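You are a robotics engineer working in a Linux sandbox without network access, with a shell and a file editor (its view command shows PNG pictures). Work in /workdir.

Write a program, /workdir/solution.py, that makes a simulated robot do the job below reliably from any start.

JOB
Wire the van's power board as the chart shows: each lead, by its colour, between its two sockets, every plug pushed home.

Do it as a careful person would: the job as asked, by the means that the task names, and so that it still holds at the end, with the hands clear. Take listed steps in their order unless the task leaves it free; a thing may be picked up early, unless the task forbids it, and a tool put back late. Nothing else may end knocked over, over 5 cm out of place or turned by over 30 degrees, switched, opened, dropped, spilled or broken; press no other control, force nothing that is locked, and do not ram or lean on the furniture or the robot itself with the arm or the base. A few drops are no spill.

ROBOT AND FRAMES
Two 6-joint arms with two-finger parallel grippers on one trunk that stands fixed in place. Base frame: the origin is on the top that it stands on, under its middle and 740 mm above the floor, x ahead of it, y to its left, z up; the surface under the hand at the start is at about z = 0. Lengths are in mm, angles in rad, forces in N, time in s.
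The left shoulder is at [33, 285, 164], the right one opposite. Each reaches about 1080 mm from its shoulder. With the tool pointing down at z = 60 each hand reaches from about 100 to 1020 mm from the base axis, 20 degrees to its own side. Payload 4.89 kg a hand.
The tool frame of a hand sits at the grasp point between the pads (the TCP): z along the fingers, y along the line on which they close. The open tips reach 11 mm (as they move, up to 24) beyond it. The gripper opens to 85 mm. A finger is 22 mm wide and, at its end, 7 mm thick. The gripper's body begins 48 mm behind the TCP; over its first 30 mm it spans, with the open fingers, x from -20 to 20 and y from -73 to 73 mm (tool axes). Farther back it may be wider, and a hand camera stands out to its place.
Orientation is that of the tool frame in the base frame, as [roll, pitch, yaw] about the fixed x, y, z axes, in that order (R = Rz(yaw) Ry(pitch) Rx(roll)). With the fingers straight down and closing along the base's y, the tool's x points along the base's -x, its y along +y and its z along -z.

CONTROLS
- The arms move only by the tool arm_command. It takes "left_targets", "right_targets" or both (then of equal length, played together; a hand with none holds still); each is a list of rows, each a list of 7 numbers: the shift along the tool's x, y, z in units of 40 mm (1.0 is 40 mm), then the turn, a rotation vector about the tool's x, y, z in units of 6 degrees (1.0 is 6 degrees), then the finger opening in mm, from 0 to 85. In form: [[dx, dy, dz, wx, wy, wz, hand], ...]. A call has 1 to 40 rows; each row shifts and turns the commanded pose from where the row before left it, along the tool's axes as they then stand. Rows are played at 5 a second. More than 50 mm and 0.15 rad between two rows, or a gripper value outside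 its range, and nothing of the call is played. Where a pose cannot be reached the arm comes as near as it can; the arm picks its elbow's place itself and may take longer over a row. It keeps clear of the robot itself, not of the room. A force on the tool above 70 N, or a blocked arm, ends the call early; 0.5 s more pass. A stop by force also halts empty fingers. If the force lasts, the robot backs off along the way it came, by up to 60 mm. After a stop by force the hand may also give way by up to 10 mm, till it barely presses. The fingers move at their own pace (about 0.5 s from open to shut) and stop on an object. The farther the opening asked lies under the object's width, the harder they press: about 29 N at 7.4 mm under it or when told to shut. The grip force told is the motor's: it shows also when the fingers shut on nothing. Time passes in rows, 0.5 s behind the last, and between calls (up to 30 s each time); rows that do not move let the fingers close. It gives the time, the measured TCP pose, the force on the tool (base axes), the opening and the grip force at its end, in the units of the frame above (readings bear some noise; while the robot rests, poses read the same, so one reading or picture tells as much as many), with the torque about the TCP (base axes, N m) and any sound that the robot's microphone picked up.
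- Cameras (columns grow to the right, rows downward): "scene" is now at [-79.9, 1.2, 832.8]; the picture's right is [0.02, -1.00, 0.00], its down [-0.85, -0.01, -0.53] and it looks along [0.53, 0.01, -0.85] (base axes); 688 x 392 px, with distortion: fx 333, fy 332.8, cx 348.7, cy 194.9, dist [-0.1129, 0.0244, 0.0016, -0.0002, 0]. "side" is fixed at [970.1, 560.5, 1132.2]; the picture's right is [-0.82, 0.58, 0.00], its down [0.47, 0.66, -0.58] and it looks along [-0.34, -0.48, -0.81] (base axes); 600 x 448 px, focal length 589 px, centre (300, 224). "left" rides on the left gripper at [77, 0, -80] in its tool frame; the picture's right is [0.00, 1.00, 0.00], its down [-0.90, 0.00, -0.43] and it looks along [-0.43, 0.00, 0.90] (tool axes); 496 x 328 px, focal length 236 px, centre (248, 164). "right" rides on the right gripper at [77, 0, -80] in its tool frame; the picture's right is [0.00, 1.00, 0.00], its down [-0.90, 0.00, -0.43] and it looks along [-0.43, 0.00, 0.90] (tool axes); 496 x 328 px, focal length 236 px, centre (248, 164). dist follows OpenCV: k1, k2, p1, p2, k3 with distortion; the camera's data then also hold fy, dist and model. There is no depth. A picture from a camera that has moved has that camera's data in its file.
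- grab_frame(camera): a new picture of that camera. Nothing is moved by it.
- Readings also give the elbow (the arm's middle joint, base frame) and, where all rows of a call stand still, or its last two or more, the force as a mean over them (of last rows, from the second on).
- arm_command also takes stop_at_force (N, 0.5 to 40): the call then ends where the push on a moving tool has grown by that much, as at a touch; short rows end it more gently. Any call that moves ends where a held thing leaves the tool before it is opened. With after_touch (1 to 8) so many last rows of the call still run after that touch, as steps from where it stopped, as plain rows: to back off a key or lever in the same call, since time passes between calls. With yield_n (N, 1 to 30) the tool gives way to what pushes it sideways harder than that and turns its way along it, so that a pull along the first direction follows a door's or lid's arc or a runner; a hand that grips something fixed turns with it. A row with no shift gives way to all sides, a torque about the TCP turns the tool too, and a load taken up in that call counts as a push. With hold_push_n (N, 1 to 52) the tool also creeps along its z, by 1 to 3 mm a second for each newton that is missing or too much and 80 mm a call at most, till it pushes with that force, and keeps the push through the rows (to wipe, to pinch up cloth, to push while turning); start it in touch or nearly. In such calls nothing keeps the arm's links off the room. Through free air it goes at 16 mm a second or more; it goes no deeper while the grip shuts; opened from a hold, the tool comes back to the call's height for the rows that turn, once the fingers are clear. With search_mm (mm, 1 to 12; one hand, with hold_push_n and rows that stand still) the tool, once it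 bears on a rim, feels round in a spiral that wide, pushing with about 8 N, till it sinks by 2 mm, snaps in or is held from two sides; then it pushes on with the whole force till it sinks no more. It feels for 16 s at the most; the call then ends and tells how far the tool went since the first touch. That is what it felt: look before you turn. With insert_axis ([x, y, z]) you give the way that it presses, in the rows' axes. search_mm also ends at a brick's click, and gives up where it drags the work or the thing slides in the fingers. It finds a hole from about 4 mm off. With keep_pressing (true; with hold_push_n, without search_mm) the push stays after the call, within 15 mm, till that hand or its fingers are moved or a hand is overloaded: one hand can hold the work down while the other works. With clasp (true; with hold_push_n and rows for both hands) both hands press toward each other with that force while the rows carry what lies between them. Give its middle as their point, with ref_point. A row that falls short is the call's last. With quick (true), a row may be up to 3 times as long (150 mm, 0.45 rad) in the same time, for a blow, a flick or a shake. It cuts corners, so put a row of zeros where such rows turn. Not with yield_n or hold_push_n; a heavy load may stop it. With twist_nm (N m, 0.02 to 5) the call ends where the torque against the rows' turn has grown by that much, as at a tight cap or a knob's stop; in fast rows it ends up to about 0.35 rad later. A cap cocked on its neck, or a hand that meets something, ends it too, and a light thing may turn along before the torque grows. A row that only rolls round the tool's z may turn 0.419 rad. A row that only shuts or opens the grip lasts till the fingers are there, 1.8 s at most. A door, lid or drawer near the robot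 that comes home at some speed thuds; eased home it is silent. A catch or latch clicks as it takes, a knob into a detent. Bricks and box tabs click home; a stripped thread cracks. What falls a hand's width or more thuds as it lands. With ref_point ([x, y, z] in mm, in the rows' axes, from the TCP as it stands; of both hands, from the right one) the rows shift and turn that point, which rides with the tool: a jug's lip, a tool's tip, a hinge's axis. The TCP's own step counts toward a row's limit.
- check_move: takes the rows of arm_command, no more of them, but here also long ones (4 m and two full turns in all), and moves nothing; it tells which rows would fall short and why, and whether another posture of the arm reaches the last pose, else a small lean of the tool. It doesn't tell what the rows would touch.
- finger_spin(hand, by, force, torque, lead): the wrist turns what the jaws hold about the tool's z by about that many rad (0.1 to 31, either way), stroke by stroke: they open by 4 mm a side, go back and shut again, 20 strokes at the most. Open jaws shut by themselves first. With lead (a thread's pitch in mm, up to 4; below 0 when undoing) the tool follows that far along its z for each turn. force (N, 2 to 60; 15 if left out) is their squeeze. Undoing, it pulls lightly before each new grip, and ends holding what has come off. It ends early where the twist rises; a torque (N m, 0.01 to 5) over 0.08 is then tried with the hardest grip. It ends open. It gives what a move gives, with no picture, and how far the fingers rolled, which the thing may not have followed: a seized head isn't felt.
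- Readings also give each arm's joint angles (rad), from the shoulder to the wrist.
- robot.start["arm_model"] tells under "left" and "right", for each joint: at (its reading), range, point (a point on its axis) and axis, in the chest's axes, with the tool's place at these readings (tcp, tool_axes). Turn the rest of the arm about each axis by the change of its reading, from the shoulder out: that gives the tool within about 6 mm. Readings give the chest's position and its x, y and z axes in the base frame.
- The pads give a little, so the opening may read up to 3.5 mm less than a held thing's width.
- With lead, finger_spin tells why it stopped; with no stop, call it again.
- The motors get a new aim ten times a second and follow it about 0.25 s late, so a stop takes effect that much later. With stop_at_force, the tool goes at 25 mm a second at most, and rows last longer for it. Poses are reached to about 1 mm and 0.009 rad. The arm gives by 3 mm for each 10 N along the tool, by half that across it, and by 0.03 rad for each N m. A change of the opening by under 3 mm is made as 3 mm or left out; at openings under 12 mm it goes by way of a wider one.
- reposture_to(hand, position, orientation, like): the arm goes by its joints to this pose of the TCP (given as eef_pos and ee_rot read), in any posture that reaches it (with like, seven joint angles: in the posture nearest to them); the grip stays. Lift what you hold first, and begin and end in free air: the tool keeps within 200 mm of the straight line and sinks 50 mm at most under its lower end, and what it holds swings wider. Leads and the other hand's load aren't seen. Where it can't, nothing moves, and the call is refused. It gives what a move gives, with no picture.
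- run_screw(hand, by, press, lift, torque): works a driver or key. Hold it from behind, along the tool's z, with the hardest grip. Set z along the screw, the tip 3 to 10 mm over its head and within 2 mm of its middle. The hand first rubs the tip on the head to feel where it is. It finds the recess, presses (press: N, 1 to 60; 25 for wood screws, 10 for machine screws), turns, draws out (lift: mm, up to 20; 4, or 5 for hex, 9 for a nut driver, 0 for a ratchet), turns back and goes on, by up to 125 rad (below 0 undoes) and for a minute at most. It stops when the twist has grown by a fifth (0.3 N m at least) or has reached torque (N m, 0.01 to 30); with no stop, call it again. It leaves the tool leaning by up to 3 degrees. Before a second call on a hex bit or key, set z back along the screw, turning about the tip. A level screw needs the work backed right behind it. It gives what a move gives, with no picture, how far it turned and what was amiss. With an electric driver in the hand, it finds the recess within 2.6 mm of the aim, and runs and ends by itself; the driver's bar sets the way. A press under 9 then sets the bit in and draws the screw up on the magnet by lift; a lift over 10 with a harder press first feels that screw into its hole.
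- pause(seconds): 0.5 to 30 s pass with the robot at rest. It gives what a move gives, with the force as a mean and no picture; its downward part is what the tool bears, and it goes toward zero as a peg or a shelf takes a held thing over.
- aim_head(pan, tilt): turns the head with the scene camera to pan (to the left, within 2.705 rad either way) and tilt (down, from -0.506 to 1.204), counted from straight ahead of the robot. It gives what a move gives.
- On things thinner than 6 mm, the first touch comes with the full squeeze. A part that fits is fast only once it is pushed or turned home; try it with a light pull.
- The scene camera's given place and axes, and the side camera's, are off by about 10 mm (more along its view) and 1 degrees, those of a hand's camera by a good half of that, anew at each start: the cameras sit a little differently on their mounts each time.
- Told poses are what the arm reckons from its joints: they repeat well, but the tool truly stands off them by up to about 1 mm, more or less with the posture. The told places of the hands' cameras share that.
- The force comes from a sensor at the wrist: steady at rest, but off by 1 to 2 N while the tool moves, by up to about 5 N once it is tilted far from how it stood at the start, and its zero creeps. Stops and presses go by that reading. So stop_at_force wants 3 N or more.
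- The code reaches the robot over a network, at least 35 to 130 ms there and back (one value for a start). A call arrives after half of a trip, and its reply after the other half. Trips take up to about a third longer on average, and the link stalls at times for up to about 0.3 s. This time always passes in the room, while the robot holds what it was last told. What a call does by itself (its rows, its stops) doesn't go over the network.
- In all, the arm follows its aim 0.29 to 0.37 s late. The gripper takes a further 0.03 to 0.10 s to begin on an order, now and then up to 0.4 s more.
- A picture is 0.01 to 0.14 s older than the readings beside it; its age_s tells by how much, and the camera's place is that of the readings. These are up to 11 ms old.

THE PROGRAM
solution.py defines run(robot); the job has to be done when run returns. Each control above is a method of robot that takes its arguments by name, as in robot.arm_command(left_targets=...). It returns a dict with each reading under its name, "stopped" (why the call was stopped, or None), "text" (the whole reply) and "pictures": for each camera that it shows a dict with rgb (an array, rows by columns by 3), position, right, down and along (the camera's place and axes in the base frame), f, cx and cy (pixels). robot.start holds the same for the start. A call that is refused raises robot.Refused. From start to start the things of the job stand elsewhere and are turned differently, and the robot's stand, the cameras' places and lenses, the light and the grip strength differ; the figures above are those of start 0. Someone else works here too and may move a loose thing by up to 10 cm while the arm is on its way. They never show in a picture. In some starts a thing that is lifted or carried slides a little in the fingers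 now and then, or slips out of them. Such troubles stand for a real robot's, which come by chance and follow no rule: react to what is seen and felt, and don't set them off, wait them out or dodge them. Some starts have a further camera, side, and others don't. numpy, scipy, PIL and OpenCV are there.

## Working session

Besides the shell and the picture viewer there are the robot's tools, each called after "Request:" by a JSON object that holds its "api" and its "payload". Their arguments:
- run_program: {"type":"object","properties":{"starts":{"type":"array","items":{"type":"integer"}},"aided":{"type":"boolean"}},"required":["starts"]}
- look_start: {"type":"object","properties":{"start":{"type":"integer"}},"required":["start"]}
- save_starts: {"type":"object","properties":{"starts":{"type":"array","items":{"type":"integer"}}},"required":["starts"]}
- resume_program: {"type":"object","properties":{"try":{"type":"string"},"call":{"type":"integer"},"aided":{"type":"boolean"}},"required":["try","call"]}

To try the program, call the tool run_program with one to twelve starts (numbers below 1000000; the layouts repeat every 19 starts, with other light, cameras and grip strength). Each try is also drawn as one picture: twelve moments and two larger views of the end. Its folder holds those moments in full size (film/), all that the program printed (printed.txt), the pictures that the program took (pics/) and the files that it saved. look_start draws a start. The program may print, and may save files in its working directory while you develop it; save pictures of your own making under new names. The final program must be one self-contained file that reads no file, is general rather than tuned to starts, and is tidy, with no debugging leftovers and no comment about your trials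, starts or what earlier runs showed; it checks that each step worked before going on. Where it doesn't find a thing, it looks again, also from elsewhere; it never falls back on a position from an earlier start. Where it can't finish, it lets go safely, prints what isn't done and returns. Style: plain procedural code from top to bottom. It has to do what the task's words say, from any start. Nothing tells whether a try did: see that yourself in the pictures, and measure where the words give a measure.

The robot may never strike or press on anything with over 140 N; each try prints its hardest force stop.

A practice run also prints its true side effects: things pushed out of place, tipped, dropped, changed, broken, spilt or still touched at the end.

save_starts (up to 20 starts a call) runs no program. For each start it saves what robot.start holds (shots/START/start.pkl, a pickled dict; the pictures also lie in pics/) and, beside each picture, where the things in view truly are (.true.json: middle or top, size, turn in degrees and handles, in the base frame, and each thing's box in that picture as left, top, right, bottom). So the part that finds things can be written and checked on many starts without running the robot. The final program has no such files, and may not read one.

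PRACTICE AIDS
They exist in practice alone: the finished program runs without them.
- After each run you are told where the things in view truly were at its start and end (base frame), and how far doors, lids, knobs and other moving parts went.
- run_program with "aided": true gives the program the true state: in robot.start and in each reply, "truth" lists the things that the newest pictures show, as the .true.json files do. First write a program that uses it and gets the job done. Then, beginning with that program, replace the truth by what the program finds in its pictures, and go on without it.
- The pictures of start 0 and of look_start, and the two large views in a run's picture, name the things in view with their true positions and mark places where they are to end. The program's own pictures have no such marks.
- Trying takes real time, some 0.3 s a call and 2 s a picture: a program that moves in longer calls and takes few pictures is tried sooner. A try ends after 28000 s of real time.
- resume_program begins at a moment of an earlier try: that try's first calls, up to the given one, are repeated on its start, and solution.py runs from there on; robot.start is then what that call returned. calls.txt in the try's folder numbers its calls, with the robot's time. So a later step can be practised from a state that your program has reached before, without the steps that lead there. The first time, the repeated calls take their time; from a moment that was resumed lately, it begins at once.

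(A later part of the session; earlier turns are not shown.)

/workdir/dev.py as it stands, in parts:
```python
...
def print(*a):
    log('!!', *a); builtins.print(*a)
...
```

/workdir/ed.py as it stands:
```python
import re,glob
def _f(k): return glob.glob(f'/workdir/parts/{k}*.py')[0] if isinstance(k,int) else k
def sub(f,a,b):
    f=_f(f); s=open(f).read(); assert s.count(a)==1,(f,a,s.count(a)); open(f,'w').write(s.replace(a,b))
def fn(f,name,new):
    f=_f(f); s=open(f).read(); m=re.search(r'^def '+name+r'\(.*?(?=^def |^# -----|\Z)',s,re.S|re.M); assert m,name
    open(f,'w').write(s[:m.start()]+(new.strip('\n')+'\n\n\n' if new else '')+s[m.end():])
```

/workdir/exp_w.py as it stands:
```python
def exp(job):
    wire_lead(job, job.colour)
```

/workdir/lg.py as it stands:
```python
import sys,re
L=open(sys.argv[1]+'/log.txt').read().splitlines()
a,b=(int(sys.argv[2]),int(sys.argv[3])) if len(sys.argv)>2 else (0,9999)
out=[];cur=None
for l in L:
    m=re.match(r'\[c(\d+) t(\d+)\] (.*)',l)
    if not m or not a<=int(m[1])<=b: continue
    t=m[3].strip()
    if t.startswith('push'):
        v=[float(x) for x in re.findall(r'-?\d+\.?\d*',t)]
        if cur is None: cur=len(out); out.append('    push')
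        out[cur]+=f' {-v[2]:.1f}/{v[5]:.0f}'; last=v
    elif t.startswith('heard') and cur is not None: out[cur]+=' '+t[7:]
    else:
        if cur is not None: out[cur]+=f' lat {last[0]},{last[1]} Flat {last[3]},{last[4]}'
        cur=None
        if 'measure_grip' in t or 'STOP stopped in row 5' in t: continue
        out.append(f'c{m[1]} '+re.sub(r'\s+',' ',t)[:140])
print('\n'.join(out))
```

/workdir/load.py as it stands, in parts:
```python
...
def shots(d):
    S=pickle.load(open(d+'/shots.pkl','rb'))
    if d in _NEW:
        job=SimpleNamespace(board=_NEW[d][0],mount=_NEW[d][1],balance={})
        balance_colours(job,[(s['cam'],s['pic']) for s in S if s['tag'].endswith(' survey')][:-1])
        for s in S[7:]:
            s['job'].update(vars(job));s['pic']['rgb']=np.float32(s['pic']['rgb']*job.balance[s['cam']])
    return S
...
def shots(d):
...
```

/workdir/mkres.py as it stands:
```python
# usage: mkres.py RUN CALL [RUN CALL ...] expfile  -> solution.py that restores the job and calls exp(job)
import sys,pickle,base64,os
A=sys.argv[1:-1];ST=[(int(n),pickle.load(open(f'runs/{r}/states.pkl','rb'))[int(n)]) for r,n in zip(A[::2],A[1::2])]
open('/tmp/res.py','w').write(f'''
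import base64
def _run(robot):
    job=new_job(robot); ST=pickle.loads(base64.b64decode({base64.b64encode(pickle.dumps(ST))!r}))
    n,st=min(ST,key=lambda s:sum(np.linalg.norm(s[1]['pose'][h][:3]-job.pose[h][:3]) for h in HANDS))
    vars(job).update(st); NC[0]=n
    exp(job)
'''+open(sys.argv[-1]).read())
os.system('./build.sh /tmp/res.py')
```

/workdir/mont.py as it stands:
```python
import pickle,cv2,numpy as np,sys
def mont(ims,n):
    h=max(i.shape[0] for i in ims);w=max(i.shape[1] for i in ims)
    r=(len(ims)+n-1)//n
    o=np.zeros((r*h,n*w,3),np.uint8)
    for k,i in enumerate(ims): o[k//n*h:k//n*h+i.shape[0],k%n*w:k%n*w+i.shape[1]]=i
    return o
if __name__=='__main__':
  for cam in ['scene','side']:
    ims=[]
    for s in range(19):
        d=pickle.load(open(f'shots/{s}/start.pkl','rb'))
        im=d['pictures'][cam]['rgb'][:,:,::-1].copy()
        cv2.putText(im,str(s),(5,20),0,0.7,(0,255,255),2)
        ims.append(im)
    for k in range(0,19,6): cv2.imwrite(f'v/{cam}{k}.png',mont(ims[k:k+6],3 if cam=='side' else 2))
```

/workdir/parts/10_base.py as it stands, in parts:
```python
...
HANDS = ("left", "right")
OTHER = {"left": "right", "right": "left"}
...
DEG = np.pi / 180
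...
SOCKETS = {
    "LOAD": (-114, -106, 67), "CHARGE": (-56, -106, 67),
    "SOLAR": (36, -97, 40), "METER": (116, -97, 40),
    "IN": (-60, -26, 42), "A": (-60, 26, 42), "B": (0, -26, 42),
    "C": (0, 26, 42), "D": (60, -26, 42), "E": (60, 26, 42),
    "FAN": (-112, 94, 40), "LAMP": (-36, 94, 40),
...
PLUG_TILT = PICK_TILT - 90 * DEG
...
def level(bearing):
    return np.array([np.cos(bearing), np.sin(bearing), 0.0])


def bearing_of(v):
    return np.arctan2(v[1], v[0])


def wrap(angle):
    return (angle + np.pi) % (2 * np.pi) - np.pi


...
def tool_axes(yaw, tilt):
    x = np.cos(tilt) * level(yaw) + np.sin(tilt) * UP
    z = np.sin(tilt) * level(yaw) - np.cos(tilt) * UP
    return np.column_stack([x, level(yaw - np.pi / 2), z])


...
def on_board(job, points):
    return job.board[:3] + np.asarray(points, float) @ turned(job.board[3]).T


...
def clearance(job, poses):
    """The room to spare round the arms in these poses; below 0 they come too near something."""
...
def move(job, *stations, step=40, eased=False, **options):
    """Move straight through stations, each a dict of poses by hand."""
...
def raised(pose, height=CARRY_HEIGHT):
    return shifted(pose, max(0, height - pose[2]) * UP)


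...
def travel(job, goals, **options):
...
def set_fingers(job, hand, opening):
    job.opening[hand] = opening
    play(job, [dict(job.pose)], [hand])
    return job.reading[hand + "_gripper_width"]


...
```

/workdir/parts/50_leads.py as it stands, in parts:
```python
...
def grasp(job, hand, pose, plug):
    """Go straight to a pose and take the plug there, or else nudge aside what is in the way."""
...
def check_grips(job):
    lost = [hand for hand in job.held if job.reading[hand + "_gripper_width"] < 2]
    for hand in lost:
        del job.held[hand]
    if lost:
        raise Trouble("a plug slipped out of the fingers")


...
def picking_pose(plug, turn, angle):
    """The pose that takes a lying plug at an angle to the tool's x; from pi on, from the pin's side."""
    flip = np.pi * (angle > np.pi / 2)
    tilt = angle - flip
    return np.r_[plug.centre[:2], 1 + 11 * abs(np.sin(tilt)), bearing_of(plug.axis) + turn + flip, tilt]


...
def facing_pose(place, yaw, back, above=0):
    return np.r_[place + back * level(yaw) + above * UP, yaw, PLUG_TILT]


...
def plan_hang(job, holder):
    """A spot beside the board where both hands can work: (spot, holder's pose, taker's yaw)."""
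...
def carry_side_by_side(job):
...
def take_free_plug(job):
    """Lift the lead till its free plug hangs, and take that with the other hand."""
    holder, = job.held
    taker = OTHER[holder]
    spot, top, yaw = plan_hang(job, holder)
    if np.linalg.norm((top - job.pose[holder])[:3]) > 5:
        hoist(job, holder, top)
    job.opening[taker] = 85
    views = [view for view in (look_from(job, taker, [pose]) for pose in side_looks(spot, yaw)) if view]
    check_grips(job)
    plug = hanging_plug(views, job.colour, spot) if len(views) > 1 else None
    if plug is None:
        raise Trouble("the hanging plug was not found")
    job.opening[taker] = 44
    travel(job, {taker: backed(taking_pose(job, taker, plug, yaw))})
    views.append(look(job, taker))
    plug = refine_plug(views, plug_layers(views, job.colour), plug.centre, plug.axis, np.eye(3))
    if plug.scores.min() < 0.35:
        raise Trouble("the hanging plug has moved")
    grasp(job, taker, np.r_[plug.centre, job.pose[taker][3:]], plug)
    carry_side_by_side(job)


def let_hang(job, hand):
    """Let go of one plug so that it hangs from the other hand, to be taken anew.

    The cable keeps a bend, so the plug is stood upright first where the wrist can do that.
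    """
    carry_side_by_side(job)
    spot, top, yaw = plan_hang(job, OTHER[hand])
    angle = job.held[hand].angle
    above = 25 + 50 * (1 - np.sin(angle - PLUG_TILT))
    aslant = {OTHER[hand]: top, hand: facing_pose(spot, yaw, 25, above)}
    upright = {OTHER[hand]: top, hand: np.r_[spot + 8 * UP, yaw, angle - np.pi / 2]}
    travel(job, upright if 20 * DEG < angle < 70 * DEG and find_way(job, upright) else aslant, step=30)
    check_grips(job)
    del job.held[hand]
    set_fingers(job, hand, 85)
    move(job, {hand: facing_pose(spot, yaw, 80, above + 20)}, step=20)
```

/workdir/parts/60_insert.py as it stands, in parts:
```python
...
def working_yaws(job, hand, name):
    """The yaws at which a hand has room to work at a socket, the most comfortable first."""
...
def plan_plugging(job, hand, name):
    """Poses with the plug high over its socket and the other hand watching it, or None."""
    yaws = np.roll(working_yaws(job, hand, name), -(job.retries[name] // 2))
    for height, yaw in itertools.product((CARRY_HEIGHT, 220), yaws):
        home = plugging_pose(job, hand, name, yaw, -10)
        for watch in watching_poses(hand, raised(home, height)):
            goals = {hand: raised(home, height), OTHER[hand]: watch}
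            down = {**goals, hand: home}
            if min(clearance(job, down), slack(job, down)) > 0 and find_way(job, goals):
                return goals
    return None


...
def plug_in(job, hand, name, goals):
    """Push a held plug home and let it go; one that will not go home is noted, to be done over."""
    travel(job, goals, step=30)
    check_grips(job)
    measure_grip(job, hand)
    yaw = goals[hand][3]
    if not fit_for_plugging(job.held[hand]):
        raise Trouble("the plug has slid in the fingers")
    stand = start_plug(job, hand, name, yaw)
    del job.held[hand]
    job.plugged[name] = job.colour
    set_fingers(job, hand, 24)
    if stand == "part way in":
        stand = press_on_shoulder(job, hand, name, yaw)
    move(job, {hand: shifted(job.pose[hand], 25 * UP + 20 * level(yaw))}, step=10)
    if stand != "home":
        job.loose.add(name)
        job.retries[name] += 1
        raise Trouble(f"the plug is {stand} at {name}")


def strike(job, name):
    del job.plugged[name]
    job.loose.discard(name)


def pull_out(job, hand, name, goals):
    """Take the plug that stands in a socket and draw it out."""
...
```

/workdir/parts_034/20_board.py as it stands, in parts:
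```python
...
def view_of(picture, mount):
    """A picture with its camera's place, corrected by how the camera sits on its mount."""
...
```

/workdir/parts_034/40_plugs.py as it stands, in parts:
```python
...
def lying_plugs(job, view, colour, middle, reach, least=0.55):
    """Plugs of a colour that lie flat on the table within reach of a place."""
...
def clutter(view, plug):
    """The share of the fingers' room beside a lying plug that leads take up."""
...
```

```bash
cd /workdir
python lg.py runs/035_start200 0 9999 | cut -c1-220
```

```text
c161 plug_in green left PHONE shot 0
c163 true-believed grip left [ 0.9 0.4 -0.3] tilt 1 shot 0
c172 touch 4.0,1.3 CABLE
    push 0.2/0 0.7/2 1.0/4 2.1/6 2.8/8 3.6/10 4.1/13 4.6/15 5.1/17 5.4/20 lat 0.0,0.0 Flat -2.8,-0.1
c190 in [ 0.1 -0.1 -3.9] w 13.1
c190 depth 5.2 part way in
c191 press_on_shoulder green left PHONE shot 2
    push 1.3/0 4.2/1 5.2/3 5.6/9 5.9/13 6.2/18 6.7/22 lat 1.1,0.5 Flat 1.8,-0.4
c202 STOP stopped in row 9 (left hand): the held thing left the tool; the commanded pose i ['press_on_shoulder', 'wiggle', 'move']
    push 17.1/5 17.3/11 18.1/14 20.2/15 23.2/14 24.1/18 27.9/15 28.5/18 33.2/15 33.2/18 33.7/18 lat -0.5,0.2 Flat 0.7,0.7
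c216 S part way in
c218 !! green lead: the plug is part way in at PHONE
c219 unplug green PHONE shot 3
c219 pull_out green left PHONE shot 3
c224 grasp left width 12.7 29.7 at [606.5 41.5 54.7] [120. -30.] err [-0.2 1. 0.8] [-0.3 -0.2 -0.7]
    push 0.4/-8 -5.9/0 -7.2/-0 -10.1/-0 -12.1/0 -15.1/-0 -17.3/-0 -20.0/-1 -22.0/-0 -25.1/-1 -27.1/0 lat 0.9,-1.8 Flat -0.1,0.2
c237 plug_in green left PHONE shot 3
c239 true-believed grip left [-1.1 0.8 -2.3] tilt 1 shot 3
c240 true-believed grip left [-1.1 0.8 -2.3] tilt 1 shot 4
c244 touch -0.9
    push -0.2/0 0.3/2 1.3/4 2.0/6 2.8/9 3.6/10 3.8/11 4.4/14 4.8/17 5.2/19 5.6/20 lat 0.0,0.0 Flat -1.3,1.6
c263 in [-0.3 0.3 -6.4] w 12.7
c263 depth 5.5 part way in
c264 press_on_shoulder green left PHONE shot 5
    push 1.7/0 3.6/1 5.5/2 5.8/6 6.3/12 6.8/15 6.9/22 7.5/24 8.1/28 8.5/28 8.8/28 lat -0.8,-1.1 Flat -2.5,-1.2
c284 S part way in
c286 !! green lead: the plug is part way in at PHONE
c287 unplug green PHONE shot 6
c287 pull_out green left PHONE shot 6
c292 grasp left width 14.1 30.0 at [605.5 41.2 54.7] [100. -30.] err [ 1.5 -1.4 -0.1] [-0.6 0.1 0.3]
    push -0.4/-6 -1.6/-11 -7.5/-1 -10.0/-1 -12.0/-1 -14.8/-1 -17.0/-1 -20.1/-1 -22.2/-1 -24.9/-1 -27.2/-1 lat -0.5,-2.2 Flat -0.8,1.3
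c305 plug_in green left PHONE shot 6
c307 true-believed grip left [-2.1 0.2 -1.8] tilt 3 shot 6
c308 true-believed grip left [-2.1 0.2 -1.8] tilt 3 shot 7
c312 touch -0.8
    push 0.2/-0 0.6/1 1.3/4 2.2/6 2.7/8 3.8/10 3.9/11 4.5/14 5.0/17 5.4/20 lat 0.0,0.0 Flat -0.9,2.0
c330 in [-0.1 -0.5 -6.1] w 14.1
c330 depth 5.4 part way in
c331 press_on_shoulder green left PHONE shot 8
    push 1.9/0 3.2/2 5.2/4 5.5/9 5.4/13 5.5/17 6.8/21 7.7/23 8.3/28 8.8/32 8.8/38 8.9/43 9.0/47 9.1/46 snap 9.5/46 lat -1.2,-1.5 Flat -3.0,-1.4
c357 gain 0.3
c359 S held up
c361 !! green lead: the plug is held up at PHONE
c362 unplug green PHONE shot 9
c362 pull_out green left PHONE shot 9
c367 grasp left width 14.1 30.1 at [605.5 41.2 54.7] [100. -30.] err [ 0.6 -0.1 0.9] [-0.3 -0.2 0.1]
    push -0.1/-7 -1.1/-14 pop -7.1/-0 -10.4/-0 -12.1/-1 -15.4/-1 -17.2/-1 -20.1/-1 -22.6/-2 -25.0/-1 -27.9/-2 lat 2.2,-2.2 Flat 0.6,0.9
c380 plug_in green left PHONE shot 9
c382 true-believed grip left [-2.6 -0.5 -1.1] tilt 3 shot 9
c383 true-believed grip left [-2.6 -0.5 -1.1] tilt 3 shot 10
c387 touch -0.8
    push -0.5/-0 1.0/2 1.5/3 2.3/6 3.0/8 3.6/10 3.8/11 4.6/15 5.1/17 5.6/19 lat 0.0,0.0 Flat -1.2,-0.1
c405 in [-0.1 0.4 -6.3] w 14.1
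c405 depth 5.5 part way in
c406 press_on_shoulder green left PHONE shot 11
    push 1.2/0 3.0/2 4.7/4 5.2/8 5.5/13 5.7/17 snap 9.5/16 9.7/17 9.8/20 lat -0.2,0.2 Flat -0.2,0.9
c419 gain 3.8
c421 S home
c423 END real 1373
```

```bash
cd /workdir && python lg.py runs/036_start203 0 9999 | grep -v "^    push" | cut -c1-160
```

```text
c314 let_hang orange right shot 0
c318 take_free_plug orange shot 0
c322 hangs [-17. 6.7 22.5] [ -8.2 -37.4] [71. 80.8]
c326 grasp right width 13.2 30.5 at [471.3 106.7 232.1] [270. -21.] err [-1.4 -2. -0.1] [-0.2 0.4 -0.2]
c327 let_hang orange right shot 3
c331 take_free_plug orange shot 3
c335 hangs [-14.2 11.9 18.7] [-12.5 -30.1] [75. 82.8]
c339 grasp right width 14.0 30.7 at [474.5 111.6 228.7] [300. -21.] err [0.3 0. 0.2] [0.3 0.2 0. ]
c340 plug_in orange right A shot 6
c342 true-believed grip right [-1.2 1.5 6.4] tilt 9 shot 6
c343 true-believed grip left [0.3 0.2 0.1] tilt 2 shot 7
c343 true-believed grip right [-1.2 1.5 6.4] tilt 9 shot 7
c351 touch 1.9,0.9
c358 out [-0.3 0.1 2.3] w 14.0
c364 out [ 1.3 -0.4 2.2] w 14.0
c370 out [-0.9 1.3 2.1] w 14.0
c376 out [0.5 1. 2. ] w 14.0
c382 out [-0.7 -0.8 1.9] w 14.0
c388 out [ 2.5 -1.9 1.8] w 13.6
c394 out [-2.7 2.1 1.8] w 13.6
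c400 out [2. 0. 1.8] w 13.6
c406 out [ 0.4 -1.9 1.5] w 13.6
c412 out [-0.6 2.5 1.6] w 13.6
c418 out [-2.2 0.6 1.6] w 13.6
c418 !! orange lead: the pin did not find A
c419 plug_in orange right A shot 8
c421 true-believed grip right [ 0.9 2. -0.2] tilt 11 shot 8
c422 true-believed grip left [-0.2 0.4 0.2] tilt 2 shot 9
c434 touch 2.3,2.0,2.6
c441 out [-0.1 -0.3 2.9] w 13.2
c448 out [ 1. -0.6 2.8] w 13.2
c455 out [-1.2 0.9 2.8] w 13.2
c462 out [0.8 1.5 2.7] w 13.2
c469 out [-0.9 -0.4 2.6] w 13.2
c476 out [ 2.6 -2.5 2.5] w 13.2
c483 out [-3. 2.2 2.6] w 13.2
c490 out [2.4 0.6 2.7] w 13.2
c497 out [ 0.7 -2.2 2.5] w 13.2
c504 out [0.3 2.3 2.4] w 13.2
c511 out [-2.3 0.5 2.2] w 13.2
c511 !! orange lead: the pin did not find A
c512 let_hang orange right shot 10
c517 take_free_plug orange shot 10
c521 hangs [-9.4 12.4 14.9] [-13. -26.5] [75.8 82.6]
c525 grasp right width 13.2 31.0 at [479.2 111.8 225. ] [300. -21.] err [ 0.3 -0.7 0.8] [-0.6 0.4 0. ]
c526 plug_in orange right A shot 13
c528 true-believed grip right [-2.7 0.2 6.1] tilt 3 shot 13
c529 true-believed grip left [ 0.7 -0.5 0.1] tilt 3 shot 14
c529 true-believed grip right [-2.7 0.2 6.1] tilt 3 shot 14
c533 touch 1.3
c547 gain 2.1
c547 in [ 0.6 0. -8.2] w 13.2
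c547 depth 9.6 home
c551 plug_in orange left LAMP shot 16
c553 true-believed grip left [ 0.7 -0.2 0. ] tilt 1 shot 16
c558 touch 0.6
c572 gain 1.9
c572 in [ 0.9 0.5 -8.5] w 13.6
c572 depth 9.2 home
c575 END real 2041
```

```bash
cd /workdir && python - <<'E'
exec(open('load.py').read())
S=pickle.load(open('runs/035_start200/shots.pkl','rb'))
ims=[cv2.resize(np.uint8(np.clip(255*(s['pic']['rgb']/255.)**.7,0,255))[::-1,::-1,::-1],None,fx=1.25,fy=1.25,interpolation=cv2.INTER_LINEAR) for s in S[:12]]
cv2.imwrite('v/b.png',mont([ims[i] for i in (0,1,2,4,5,7,8,10,11)],3))
E
```

```text
(no output)
```

View /workdir/v/b.png

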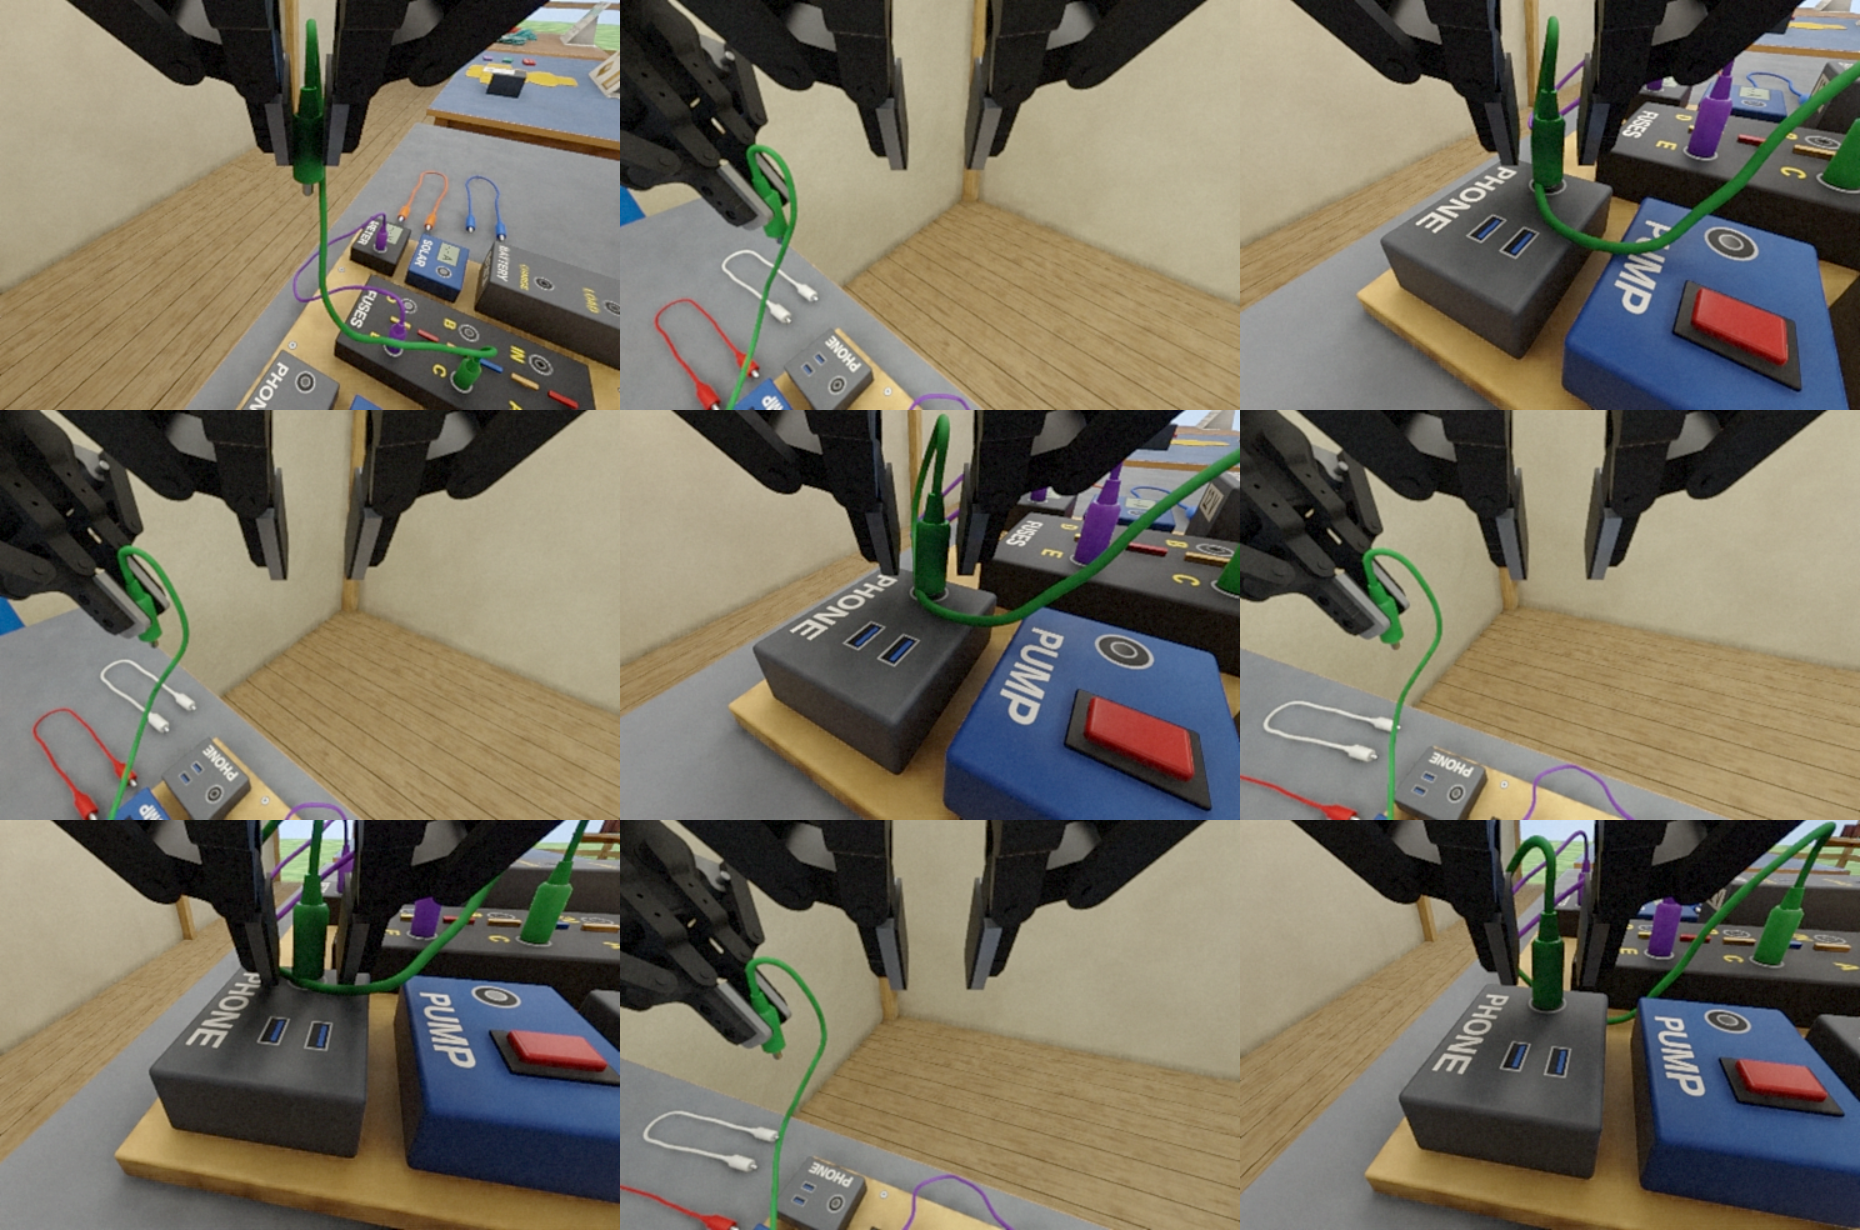

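```bash
cd /workdir && python - <<'E'
exec(open('ed.py').read())
fn(50,'let_hang','''
def let_hang(job, hand):
    """Let go of one plug so that it hangs from the other hand, to be taken anew."""
    carry_side_by_side(job)
    spot, top, yaw = plan_hang(job, OTHER[hand])
    above = 25 + 50 * (1 - np.sin(job.held[hand].angle - PLUG_TILT))
    back = max(25, above - 40)
    travel(job, {OTHER[hand]: top, hand: facing_pose(spot, yaw, back, above)}, step=30)
    check_grips(job)
    del job.held[hand]
    set_fingers(job, hand, 85)
    move(job, {hand: facing_pose(spot, yaw, back + 55, above + 20)}, step=20)
''')
sub(50,'''    grasp(job, taker, np.r_[plug.centre, job.pose[taker][3:]], plug)
''','''    # The fingers drive a leaning plug ahead of them as they shut, so they reach past it.
    angles, lean = job.pose[taker][3:], np.arccos(-plug.axis[2])
    plug.centre += np.interp(lean / DEG, (15, 35), (0, 6)) * tool_axes(*angles)[:, 2]
    grasp(job, taker, np.r_[plug.centre, angles], plug)
''')
sub(60,'''    """Poses with the plug high over its socket and the other hand watching it, or None."""
    yaws = np.roll(working_yaws(job, hand, name), -(job.retries[name] // 2))
''','''    """Poses with the plug high over its socket and the other hand watching it, or None.

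    Every other try turns the plug so that its cable leaves toward the lead's other socket.
    """
    yaws = working_yaws(job, hand, name)
    if job.retries[name] % 2:
        middle = on_board(job, [SOCKETS[end] for end in job.wiring[job.colour]]).mean(axis=0)
        yaws.sort(key=lambda yaw: level(yaw) @ (middle - on_board(job, SOCKETS[name])))
''')
sub(60,'''        job.loose.add(name)
        job.retries[name] += 1
''','''        job.loose.add(name)
''')
sub(60,'''def strike(job, name):
    del job.plugged[name]
    job.loose.discard(name)
''','''def strike(job, name):
    """Note that a socket is empty again."""
    del job.plugged[name]
    job.loose.discard(name)
    job.retries[name] += 1
''')
E
python mkres.py 034_start200 161 034_start203 314 exp_w.py; timeout 500 python fake.py 13 | cut -c1-400
```

```text
13 -150.0 pu:l60[lE60, rMETER20] gr:r-20[rC60, lPHONE60] ye:l30[lSOLAR60, rCHARGE60] or:r225[rA60, lLAMP60] bl:r-20[rD60, lPUMP60] wh:l60[rB60, lFAN60] re:l60[lIN60, rLOAD80] sim 529 231 cpu 18
```

Request:
{"api": "resume_program", "payload": {"try": "034_start203", "call": 314, "aided": true}}

```text
start 203: the program ran to its end; ended at 1143 s after 383 calls; force stops 0; side effects: pw orange lead is still touched; picture: runs/037_start203/film.png
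truly, at the start (base frame, mm): red lead middle [528.0, 228.0, 3.0]; red plug middle [561.0, 125.0, 7.0], turned 6.0 degrees; red plug middle [517.0, 120.0, 7.0], turned -173.0 degrees; yellow lead middle [309.0, 205.0, 3.0]; yellow plug middle [357.0, 108.0, 7.0], turned -165.0 degrees; yellow plug middle [314.0, 97.0, 7.0], turned 14.0 degrees; orange lead middle [559.0, -518.0, 3.0]; orange plug middle [606.0, -421.0, 7.0], turned 165.0 degrees; orange plug middle [564.0, -408.0, 7.0], turned 173.0 degrees; white lead middle [625.0, 187.0, 3.0]; white plug middle [663.0, 85.0, 7.0], turned 8.0 degrees; white plug middle [619.0, 79.0, 7.0], turned -170.0 degrees; green lead middle [438.0, -527.0, 4.0]; green plug middle [430.0, -420.0, 7.0], turned -167.0 degrees; green plug middle [389.0, -428.0, 7.0], turned -165.0 degrees; blue lead middle [492.0, -510.0, 4.0]
truly, at the end (base frame, mm): red lead middle [528.0, 228.0, 3.0]; red plug middle [561.0, 125.0, 7.0], turned 6.0 degrees; red plug middle [518.0, 120.0, 7.0], turned -173.0 degrees; yellow lead middle [480.0, -298.0, 81.0]; yellow plug middle [434.0, -255.0, 82.0], turned 38.0 degrees; yellow plug middle [525.0, -247.0, 55.0], turned -160.0 degrees; orange lead middle [427.0, 109.0, 27.0]; orange plug middle [481.0, 147.0, 24.0], turned 162.0 degrees; orange plug middle [498.0, 121.0, 7.0], turned 36.0 degrees; white lead middle [625.0, 187.0, 3.0]; white plug middle [663.0, 85.0, 7.0], turned 8.0 degrees; white plug middle [619.0, 79.0, 7.0], turned -170.0 degrees; green lead middle [582.0, -89.0, 66.0]; green plug middle [605.0, -56.0, 55.0], turned 139.0 degrees; green plug middle [489.0, -124.0, 57.0], turned -54.0 degrees; blue lead middle [367.0, -514.0, 4.0]
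orange lead: the hanging plug was not found
orange lead: the hanging plug was not found
orange lead: the hanging plug was not found
orange lead: the fingers missed the plug
orange lead: the fingers missed the plug
orange lead: the fingers missed the plug
orange lead: the fingers missed the plug
orange lead: the fingers missed the plug
orange lead: the fingers missed the plug
orange lead: the fingers missed the plug
orange lead: the fingers missed the plug
orange lead: the fingers missed the plug
orange lead: the fingers missed the plug
orange lead: the fingers missed the plug
orange lead: the fingers missed the plug
orange lead: the fingers missed the plug
orange lead: the fingers missed the plug
orange lead: the fingers missed the plug
orange lead: the fingers missed the plug
orange lead: the fingers missed the plug
orange lead: the fingers missed the plug
orange lead: the fingers missed the plug
orange lead: the fingers missed the plug
orange lead: the fingers missed the plug
orange lead: the fingers missed the plug
orange lead: the fingers missed the plug
orange lead: the fingers missed the plug
orange lead: the fingers missed the plug
orange lead: the fingers missed the plug
orange lead: the fingers missed the plug
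orange lead: the fingers missed the plug
orange lead: the fingers missed the plug
orange lead: the fingers missed the plug
```

Request:
{"api": "resume_program", "payload": {"try": "034_start200", "call": 161, "aided": true}}

```text
start 200: the program ran to its end; ended at 523 s after 119 calls; force stops 0; side effects: none; picture: runs/038_start200/film.png
truly, at the start (base frame, mm): red lead middle [524.0, 268.0, 3.0]; red plug middle [554.0, 164.0, 7.0], turned 4.0 degrees; red plug middle [510.0, 160.0, 7.0], turned -175.0 degrees; yellow lead middle [341.0, 299.0, 3.0]; yellow plug middle [347.0, 190.0, 7.0], turned 172.0 degrees; yellow plug middle [304.0, 197.0, 7.0], turned -9.0 degrees; orange lead middle [584.0, -389.0, 3.0]; orange plug middle [605.0, -283.0, 7.0], turned -179.0 degrees; orange plug middle [561.0, -283.0, 7.0], turned -1.0 degrees; white lead middle [627.0, 310.0, 3.0]; white plug middle [659.0, 206.0, 7.0], turned 5.0 degrees; white plug middle [615.0, 202.0, 7.0], turned -173.0 degrees; green lead middle [350.0, -399.0, 3.0]; green plug middle [387.0, -297.0, 7.0], turned -9.0 degrees; green plug middle [343.0, -290.0, 7.0], turned 173.0 degrees; blue lead middle [493.0, -420.0, 3.0]
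truly, at the end (base frame, mm): red lead middle [524.0, 268.0, 3.0]; red plug middle [554.0, 164.0, 7.0], turned 4.0 degrees; red plug middle [510.0, 160.0, 7.0], turned -175.0 degrees; yellow lead middle [341.0, 299.0, 3.0]; yellow plug middle [347.0, 190.0, 7.0], turned 172.0 degrees; yellow plug middle [304.0, 197.0, 7.0], turned -9.0 degrees; orange lead middle [584.0, -389.0, 3.0]; orange plug middle [605.0, -283.0, 7.0], turned -179.0 degrees; orange plug middle [561.0, -283.0, 7.0], turned -1.0 degrees; white lead middle [627.0, 310.0, 3.0]; white plug middle [659.0, 206.0, 7.0], turned 5.0 degrees; white plug middle [615.0, 202.0, 7.0], turned -173.0 degrees; green lead middle [549.0, 33.0, 73.0]; green plug middle [605.0, 44.0, 55.0], turned -27.0 degrees; green plug middle [489.0, -24.0, 57.0], turned -10.0 degrees; blue lead middle [493.0, -420.0, 3.0]
green lead: the plug is part way in at PHONE
```

```bash
cd /workdir && python lg.py runs/037_start203 0 9999 | grep -v "^    push" | cut -c1-160; python lg.py runs/038_start200 0 9999 | cut -c1-200
```

```text
c314 let_hang orange right shot 0
c318 take_free_plug orange shot 0
c322 !! orange lead: the hanging plug was not found
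c322 take_free_plug orange shot 2
c326 !! orange lead: the hanging plug was not found
c326 take_free_plug orange shot 4
c330 !! orange lead: the hanging plug was not found
c330 take_free_plug orange shot 6
c334 hangs [-14.3 5.8 22.2] [ -3.2 -40. ] [68. 78.9]
c338 grasp right width 13.2 30.5 at [474.6 107.5 225.9] [270. -21.] err [-1.2 -1.6 -0.3] [-0.6 0.1 -0.5]
c339 let_hang orange right shot 9
c343 take_free_plug orange shot 9
c347 hangs [-16.1 14.6 18. ] [ -9.6 -33.3] [72.6 82.1]
c353 grasp right width 62.4 0.1 at [472.9 116.5 222. ] [270. -21.] err [-0.5 -0.1 -1.2] [0.2 0. 0.7]
c353 !! orange lead: the fingers missed the plug
c354 take_free_plug orange shot 12
c358 hangs [-13.8 16.2 17.3] [ -9. -32.8] [72.9 82.1]
c364 grasp right width 62.4 0.0 at [475.1 118. 221.3] [270. -21.] err [ 0.4 -0.3 1. ] [-0.2 0.3 0.2]
c364 !! orange lead: the fingers missed the plug
c365 take_free_plug orange shot 15
c369 hangs [-14.4 15.9 17. ] [ -9.1 -33.1] [73.4 81.8]
c375 grasp right width 61.6 0.1 at [474.3 118. 221.1] [270. -21.] err [-0. 0.3 -0.5] [ 0.3 0.6 -0.7]
c375 !! orange lead: the fingers missed the plug
c376 take_free_plug orange shot 18
c380 hangs [-13.1 17.1 16.5] [ -8.8 -33.3] [73.8 82.2]
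c386 grasp right width 62.0 0.1 at [475.9 118.9 220.7] [270. -21.] err [-0.2 0.6 -0.2] [ 0.7 -0.5 -0.1]
c386 !! orange lead: the fingers missed the plug
c387 take_free_plug orange shot 21
c391 hangs [-13.9 16.8 16.6] [ -8.9 -31.9] [72.6 82. ]
c397 grasp right width 62.0 0.0 at [475.1 118.4 220.8] [270. -21.] err [-0.2 -0.1 -0.4] [ 0.2 0.1 -0.2]
c397 !! orange lead: the fingers missed the plug
c398 take_free_plug orange shot 24
c402 hangs [-13.6 16.1 16.6] [ -8.8 -32.8] [73.3 81.8]
c408 grasp right width 61.6 0.1 at [475.3 117.9 221. ] [270. -21.] err [ 0.4 -0.5 -0.1] [-0.2 0.5 -0.2]
c408 !! orange lead: the fingers missed the plug
c409 take_free_plug orange shot 27
c413 hangs [-13.5 17. 16.2] [ -8.7 -31.8] [73.8 81.8]
c419 grasp right width 62.4 0.0 at [475.4 118.5 220.6] [270. -21.] err [-0.2 0.8 -0.7] [-0.2 -0.5 0.2]
c419 !! orange lead: the fingers missed the plug
c420 take_free_plug orange shot 30
c424 hangs [-11.8 16.9 16.2] [ -8.4 -32.8] [73.8 81.9]
c430 grasp right width 62.8 0.1 at [477. 118.8 220.5] [270. -21.] err [ 0.5 -0.5 0. ] [-0.6 -0.6 -0.1]
c430 !! orange lead: the fingers missed the plug
c431 take_free_plug orange shot 33
c435 hangs [-13.1 17.3 16.2] [ -8.6 -33.6] [74. 82.4]
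c441 grasp right width 62.4 0.1 at [475.8 119.1 220.2] [270. -21.] err [-0.2 -0.6 -0.2] [ 0.1 -0.2 -0.2]
c441 !! orange lead: the fingers missed the plug
c442 take_free_plug orange shot 36
c446 hangs [-13.5 16.6 16.4] [ -8.4 -33.3] [73.9 81.9]
c452 grasp right width 61.6 0.1 at [475.4 118.5 220.5] [270. -21.] err [-0.4 0.1 -0.3] [ 0.7 -0.1 0.1]
c452 !! orange lead: the fingers missed the plug
c453 take_free_plug orange shot 39
c457 hangs [-12.6 17.1 16.1] [ -8.2 -33.4] [73.3 82.2]
c463 grasp right width 61.6 0.1 at [476.3 119.1 220.2] [270. -21.] err [ 0.3 -0.5 0.1] [-0.2 0.3 0.3]
c463 !! orange lead: the fingers missed the plug
c464 take_free_plug orange shot 42
c468 hangs [-12.6 17. 16. ] [ -8.1 -33.4] [73.8 82.2]
c474 grasp right width 62.4 0.1 at [476.3 119. 220.2] [270. -21.] err [-0.1 -0. -1. ] [0. 0.8 0.3]
c474 !! orange lead: the fingers missed the plug
c475 take_free_plug orange shot 45
c479 hangs [-13.4 17.2 16. ] [ -8.3 -32.3] [73.5 82.1]
c485 grasp right width 62.4 0.1 at [475.6 118.9 220.3] [270. -21.] err [0.2 0.1 0.1] [-0.3 0.7 -0. ]
c485 !! orange lead: the fingers missed the plug
c486 take_free_plug orange shot 48
c490 hangs [-12.8 17. 16.2] [ -7.7 -33.2] [73.4 81.9]
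c496 grasp right width 62.4 0.1 at [476.1 118.8 220.4] [270. -21.] err [ 0. 0.9 -0.4] [ 0.1 -0.5 0.6]
c496 !! orange lead: the fingers missed the plug
c497 take_free_plug orange shot 51
c501 hangs [-10.8 16.9 15.9] [ -7.3 -32.8] [74. 82.]
c507 grasp right width 62.4 0.1 at [478. 118.7 220.3] [270. -21.] err [-0.3 -0.4 -0. ] [-0.1 -0.6 0.4]
c507 !! orange lead: the fingers missed the plug
c508 take_free_plug orange shot 54
c512 hangs [-12. 16.7 16. ] [ -7.6 -33.5] [74.1 82.1]
c518 grasp right width 62.4 0.1 at [476.9 118.6 220.3] [270. -21.] err [ 0.6 -0.1 0.3] [-0.2 -0.5 -0.3]
c518 !! orange lead: the fingers missed the plug
c519 take_free_plug orange shot 57
c523 hangs [-11.7 17.1 16. ] [ -7.2 -33.6] [73.4 82.1]
c529 grasp right width 62.4 0.0 at [477.2 119. 220. ] [270. -21.] err [-0. 0.3 -0.4] [-0.2 0.2 0.6]
c529 !! orange lead: the fingers missed the plug
c530 take_free_plug orange shot 60
c534 hangs [-12.2 16.8 16. ] [ -7.4 -33.7] [74.8 81.8]
c540 grasp right width 62.4 0.1 at [476.8 118.7 220.2] [270. -21.] err [-0.4 -0.3 0.7] [ 0.7 0.6 -0. ]
c540 !! orange lead: the fingers missed the plug
c541 take_free_plug orange shot 63
c545 hangs [-13. 16.5 16. ] [ -7.3 -33.7] [73.1 81.9]
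c551 grasp right width 62.4 0.0 at [476.1 118.4 220. ] [270. -21.] err [0.3 0.4 0.5] [-0.4 -0.4 -0.9]
c551 !! orange lead: the fingers missed the plug
c552 take_free_plug orange shot 66
c556 hangs [-11.5 16.7 16.1] [ -6.8 -33.6] [73.3 81.7]
c562 grasp right width 62.4 0.0 at [477.3 118.5 220.2] [270. -21.] err [-0.2 -0.7 -0.3] [ 0.2 0. -0.6]
c562 !! orange lead: the fingers missed the plug
c563 take_free_plug orange shot 69
c567 hangs [-10.5 15.9 16.2] [ -6.4 -33.9] [72.7 81.5]
c573 grasp right width 62.8 0.0 at [478.4 117.7 220. ] [270. -21.] err [-0.5 0.6 -0. ] [ 0.1 -0.8 -0.4]
c573 !! orange lead: the fingers missed the plug
c574 take_free_plug orange shot 72
c578 hangs [-12.1 16.7 16. ] [ -6.8 -33.9] [73.6 82. ]
c584 grasp right width 62.4 0.1 at [476.5 118.7 219.9] [270. -21.] err [ 0.5 -0.1 -0.2] [ 0.1 -0.5 -0.4]
c584 !! orange lead: the fingers missed the plug
c585 take_free_plug orange shot 75
c589 hangs [-10.7 15.4 16. ] [ -6.3 -34.1] [72.6 81.7]
c595 grasp right width 62.4 0.0 at [478.4 117.3 220. ] [270. -21.] err [-0.5 -0.4 0.1] [-0.2 -0.1 -0.8]
c595 !! orange lead: the fingers missed the plug
c596 take_free_plug orange shot 78
c600 hangs [-11.4 16.1 16.1] [ -6.2 -33.7] [73.9 81.9]
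c606 grasp right width 61.6 0.1 at [477.3 118.1 220.4] [270. -21.] err [ 0.7 0.4 -0.4] [ 0.1 -0.2 0.6]
c606 !! orange lead: the fingers missed the plug
c607 take_free_plug orange shot 81
c611 hangs [-11.6 16.4 15.7] [ -6.2 -34. ] [73.9 81.5]
c617 grasp right width 61.6 0.1 at [477.3 118.3 219.9] [270. -21.] err [-0.3 0.2 -0.4] [ 0.1 -1. 0.2]
c617 !! orange lead: the fingers missed the plug
c618 take_free_plug orange shot 84
c622 hangs [-10. 15.6 15.8] [ -5.6 -34.1] [73.8 81.9]
c628 grasp right width 62.4 0.0 at [479. 117.4 219.9] [270. -21.] err [-0.1 -1.1 0.4] [0.4 0.5 0.1]
c628 !! orange lead: the fingers missed the plug
c629 take_free_plug orange shot 87
c633 hangs [-10.7 16.5 15.8] [ -5.9 -33.6] [73.4 81.8]
c639 grasp right width 61.6 0.2 at [478.3 118.3 220.1] [270. -21.] err [-0.4 0.8 -0.5] [-0.1 -0.3 0.2]
c639 !! orange lead: the fingers missed the plug
c640 take_free_plug orange shot 90
c644 hangs [-10.1 16. 15.6] [ -5.6 -34.5] [74.3 81.6]
c650 grasp right width 62.4 0.0 at [478.8 117.9 219.7] [270. -21.] err [ 0.6 0. -0.2] [-0.4 -0.1 0.5]
c650 !! orange lead: the fingers missed the plug
c651 take_free_plug orange shot 93
c655 hangs [-9.5 14.6 16.1] [ -4.8 -34.1] [74.2 81.2]
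c661 grasp right width 62.4 0.1 at [479.5 116.5 220.3] [270. -21.] err [-0.1 -0.2 0.2] [-0.3 0.2 -0.2]
c661 !! orange lead: the fingers missed the plug
c662 take_free_plug orange shot 96
c666 hangs [-9.8 16.7 15.8] [ -5. -34.3] [73.9 81.9]
c672 grasp right width 62.0 0.0 at [479.1 118.6 219.8] [270. -21.] err [-0. 0.1 -0.2] [ 0.2 0.1 -0.1]
c672 !! orange lead: the fingers missed the plug
c696 STOP stopped in row 4 (left hand): the force on the tool changed by as much as was as ['wire_lead', 'let_go', 'move']
c697 END real 1100
c161 plug_in green left PHONE shot 0
c163 true-believed grip left [ 0.9 0.4 -0.3] tilt 1 shot 0
c172 touch 4.0,1.2 CABLE
    push 0.0/1 0.7/3 1.5/5 2.3/7 2.8/9 3.5/11 4.0/14 4.5/16 5.0/18 5.5/20 lat 0.0,0.0 Flat -1.6,0.3
c190 in [-0.2 -0.6 -4.2] w 13.1
c190 depth 5.4 part way in
c191 press_on_shoulder green left PHONE shot 2
    push 2.0/0 4.6/2 5.4/5 5.8/9 6.2/13 6.3/17 7.2/21 lat 0.6,-0.2 Flat 1.0,0.9
c202 STOP stopped in row 11 (left hand): the held thing left the tool; the commanded pose ['press_on_shoulder', 'wiggle', 'move']
    push 17.1/4 17.4/11 17.9/14 19.6/16 22.1/16 23.0/19 24.9/19 30.0/16 30.2/19 33.8/15 33.8/17 lat -0.3,-0.2 Flat -1.7,-0.7
c216 S part way in
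c218 !! green lead: the plug is part way in at PHONE
c219 unplug green PHONE shot 3
c219 pull_out green left PHONE shot 3
c224 grasp left width 12.7 29.6 at [606.5 41.5 54.7] [120. -30.] err [0. 0.7 0.8] [-0.5 0.2 0.1]
    push -0.2/-6 -0.7/-13 -7.6/-1 -9.3/-1 -12.5/-1 -14.2/-1 -17.3/-1 -19.6/-1 -21.9/-2 -25.0/-1 -26.8/-1 lat 1.2,-1.8 Flat -0.5,0.0
c237 plug_in green left PHONE shot 3
c239 true-believed grip left [-0.8 -0.1 -2.8] tilt 1 shot 3
c240 true-believed grip left [-0.8 -0.1 -2.8] tilt 1 shot 4
c244 touch -1.3
    push -0.4/-0 0.7/2 1.3/4 2.1/6 3.1/9 3.8/10 4.1/12 4.3/15 5.4/18 5.9/21 lat 0.0,0.0 Flat -2.4,0.2
c262 in [ 0.2 -0. -7.2] w 12.7
c262 depth 5.9 part way in
c263 press_on_shoulder green left PHONE shot 5
c264 left hand out of reach, approached as far as the arm can: row 7 (row 7: the arm would meet the other arm; short by 3.0 mm and 0.052 rad)
    push 3.7/1 5.6/3 5.7/7 6.1/12 6.7/16 9.2/15 snap 10.8/17 10.8/18 10.8/23 lat -0.1,-0.6 Flat -1.2,1.1
c276 gain 1.5
c278 S home
c280 END real 349
```

```bash
cd /workdir
python - <<'E'
exec(open('ed.py').read())
sub(50,'''    # The fingers drive a leaning plug ahead of them as they shut, so they reach past it.
    angles, lean = job.pose[taker][3:], np.arccos(-plug.axis[2])
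    plug.centre += np.interp(lean / DEG, (15, 35), (0, 6)) * tool_axes(*angles)[:, 2]
    grasp(job, taker, np.r_[plug.centre, angles], plug)
''','''    grasp(job, taker, np.r_[plug.centre, job.pose[taker][3:]], plug)
''')
sub(50,"    back = max(25, above - 40)\n","")
sub(50,"facing_pose(spot, yaw, back, above)","facing_pose(spot, yaw, 25, above)")
sub(50,"facing_pose(spot, yaw, back + 55, above + 20)","facing_pose(spot, yaw, 80, above + 20)")
E
grep -h "plugs\|pick_up\|grasp" runs/034_start203/log.txt | sed -n 13,16p | cut -c1-150
python - <<'E'
exec(open('load.py').read())
for d in ('runs/034_start203','runs/029_start13','runs/029_start108'):
  S=shots(d)
  s=[s for s in S if s['tag']=='orange find_lead'][0]
  job=SimpleNamespace(**s['job']);v=view_of({**s['pic'],'rgb':np.float32(s['pic']['rgb']*job.balance[s['cam']])},job.mount[s['cam']])
  for p in lying_plugs(job,v,'orange',v.position,200):
    print(d[5:],p.centre,round(bearing_of(p.axis)/DEG),'clutter %.2f'%clutter(v,p))
    for h in HANDS:
        print('   ',h,[(a,t) for a in (60,30,0,-20,-35,180,210,225) for t in (0,10,-10,25,-25) if all(clearance(job,{h:raised(picking_pose(p,t*DEG,a*DEG),z)})>1 for z in (0,100,260))])
E
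```

```text
[c226 t439]    grasp right width 14.0 30.8 at [484.1  92.2 221.9] [270. -33.] err [0.6 1.8 0.2] [-0.3  0.1 -0.6]
[c240 t461]    grasp left width 14.0 31.2 at [ 544.  -379.7  181.3] [110. -27.] err [-0.6 -0.9  1.9] [-0.  -0.2  0. ]
[c293 t555] pick_up orange shot 51
[c296 t564]    plugs [ 563.9 -408.8] s0.78 c0.00 [ 605.5 -421.9] s0.77 c0.00
034_start203 [ 563.94 -408.84    7.  ] 82 clutter 0.00
    left [(210, 10), (210, 25), (225, 0), (225, 10), (225, -10), (225, 25)]
    right [(210, 10), (210, 25), (225, 10), (225, 25)]
034_start203 [ 605.55 -421.85    7.  ] 74 clutter 0.00
    left [(225, 10), (225, 25)]
    right []
029_start13 [ 564.83 -407.88    7.  ] 82 clutter 0.00
    left [(210, 10), (210, 25), (225, 0), (225, 10), (225, -10), (225, 25)]
    right [(210, 25), (225, 10)]
029_start13 [ 606.33 -420.78    7.  ] 74 clutter 0.00
    left [(225, 10), (225, 25)]
    right []
029_start108 [ 564.8  -409.73    7.  ] 82 clutter 0.00
    left [(210, 10), (225, 0), (225, 10), (225, -10), (225, 25)]
    right [(210, 10), (210, 25), (225, 10), (225, 25)]
029_start108 [ 605.87 -422.73    7.  ] 74 clutter 0.00
    left [(225, 10), (225, 25)]
    right []
```

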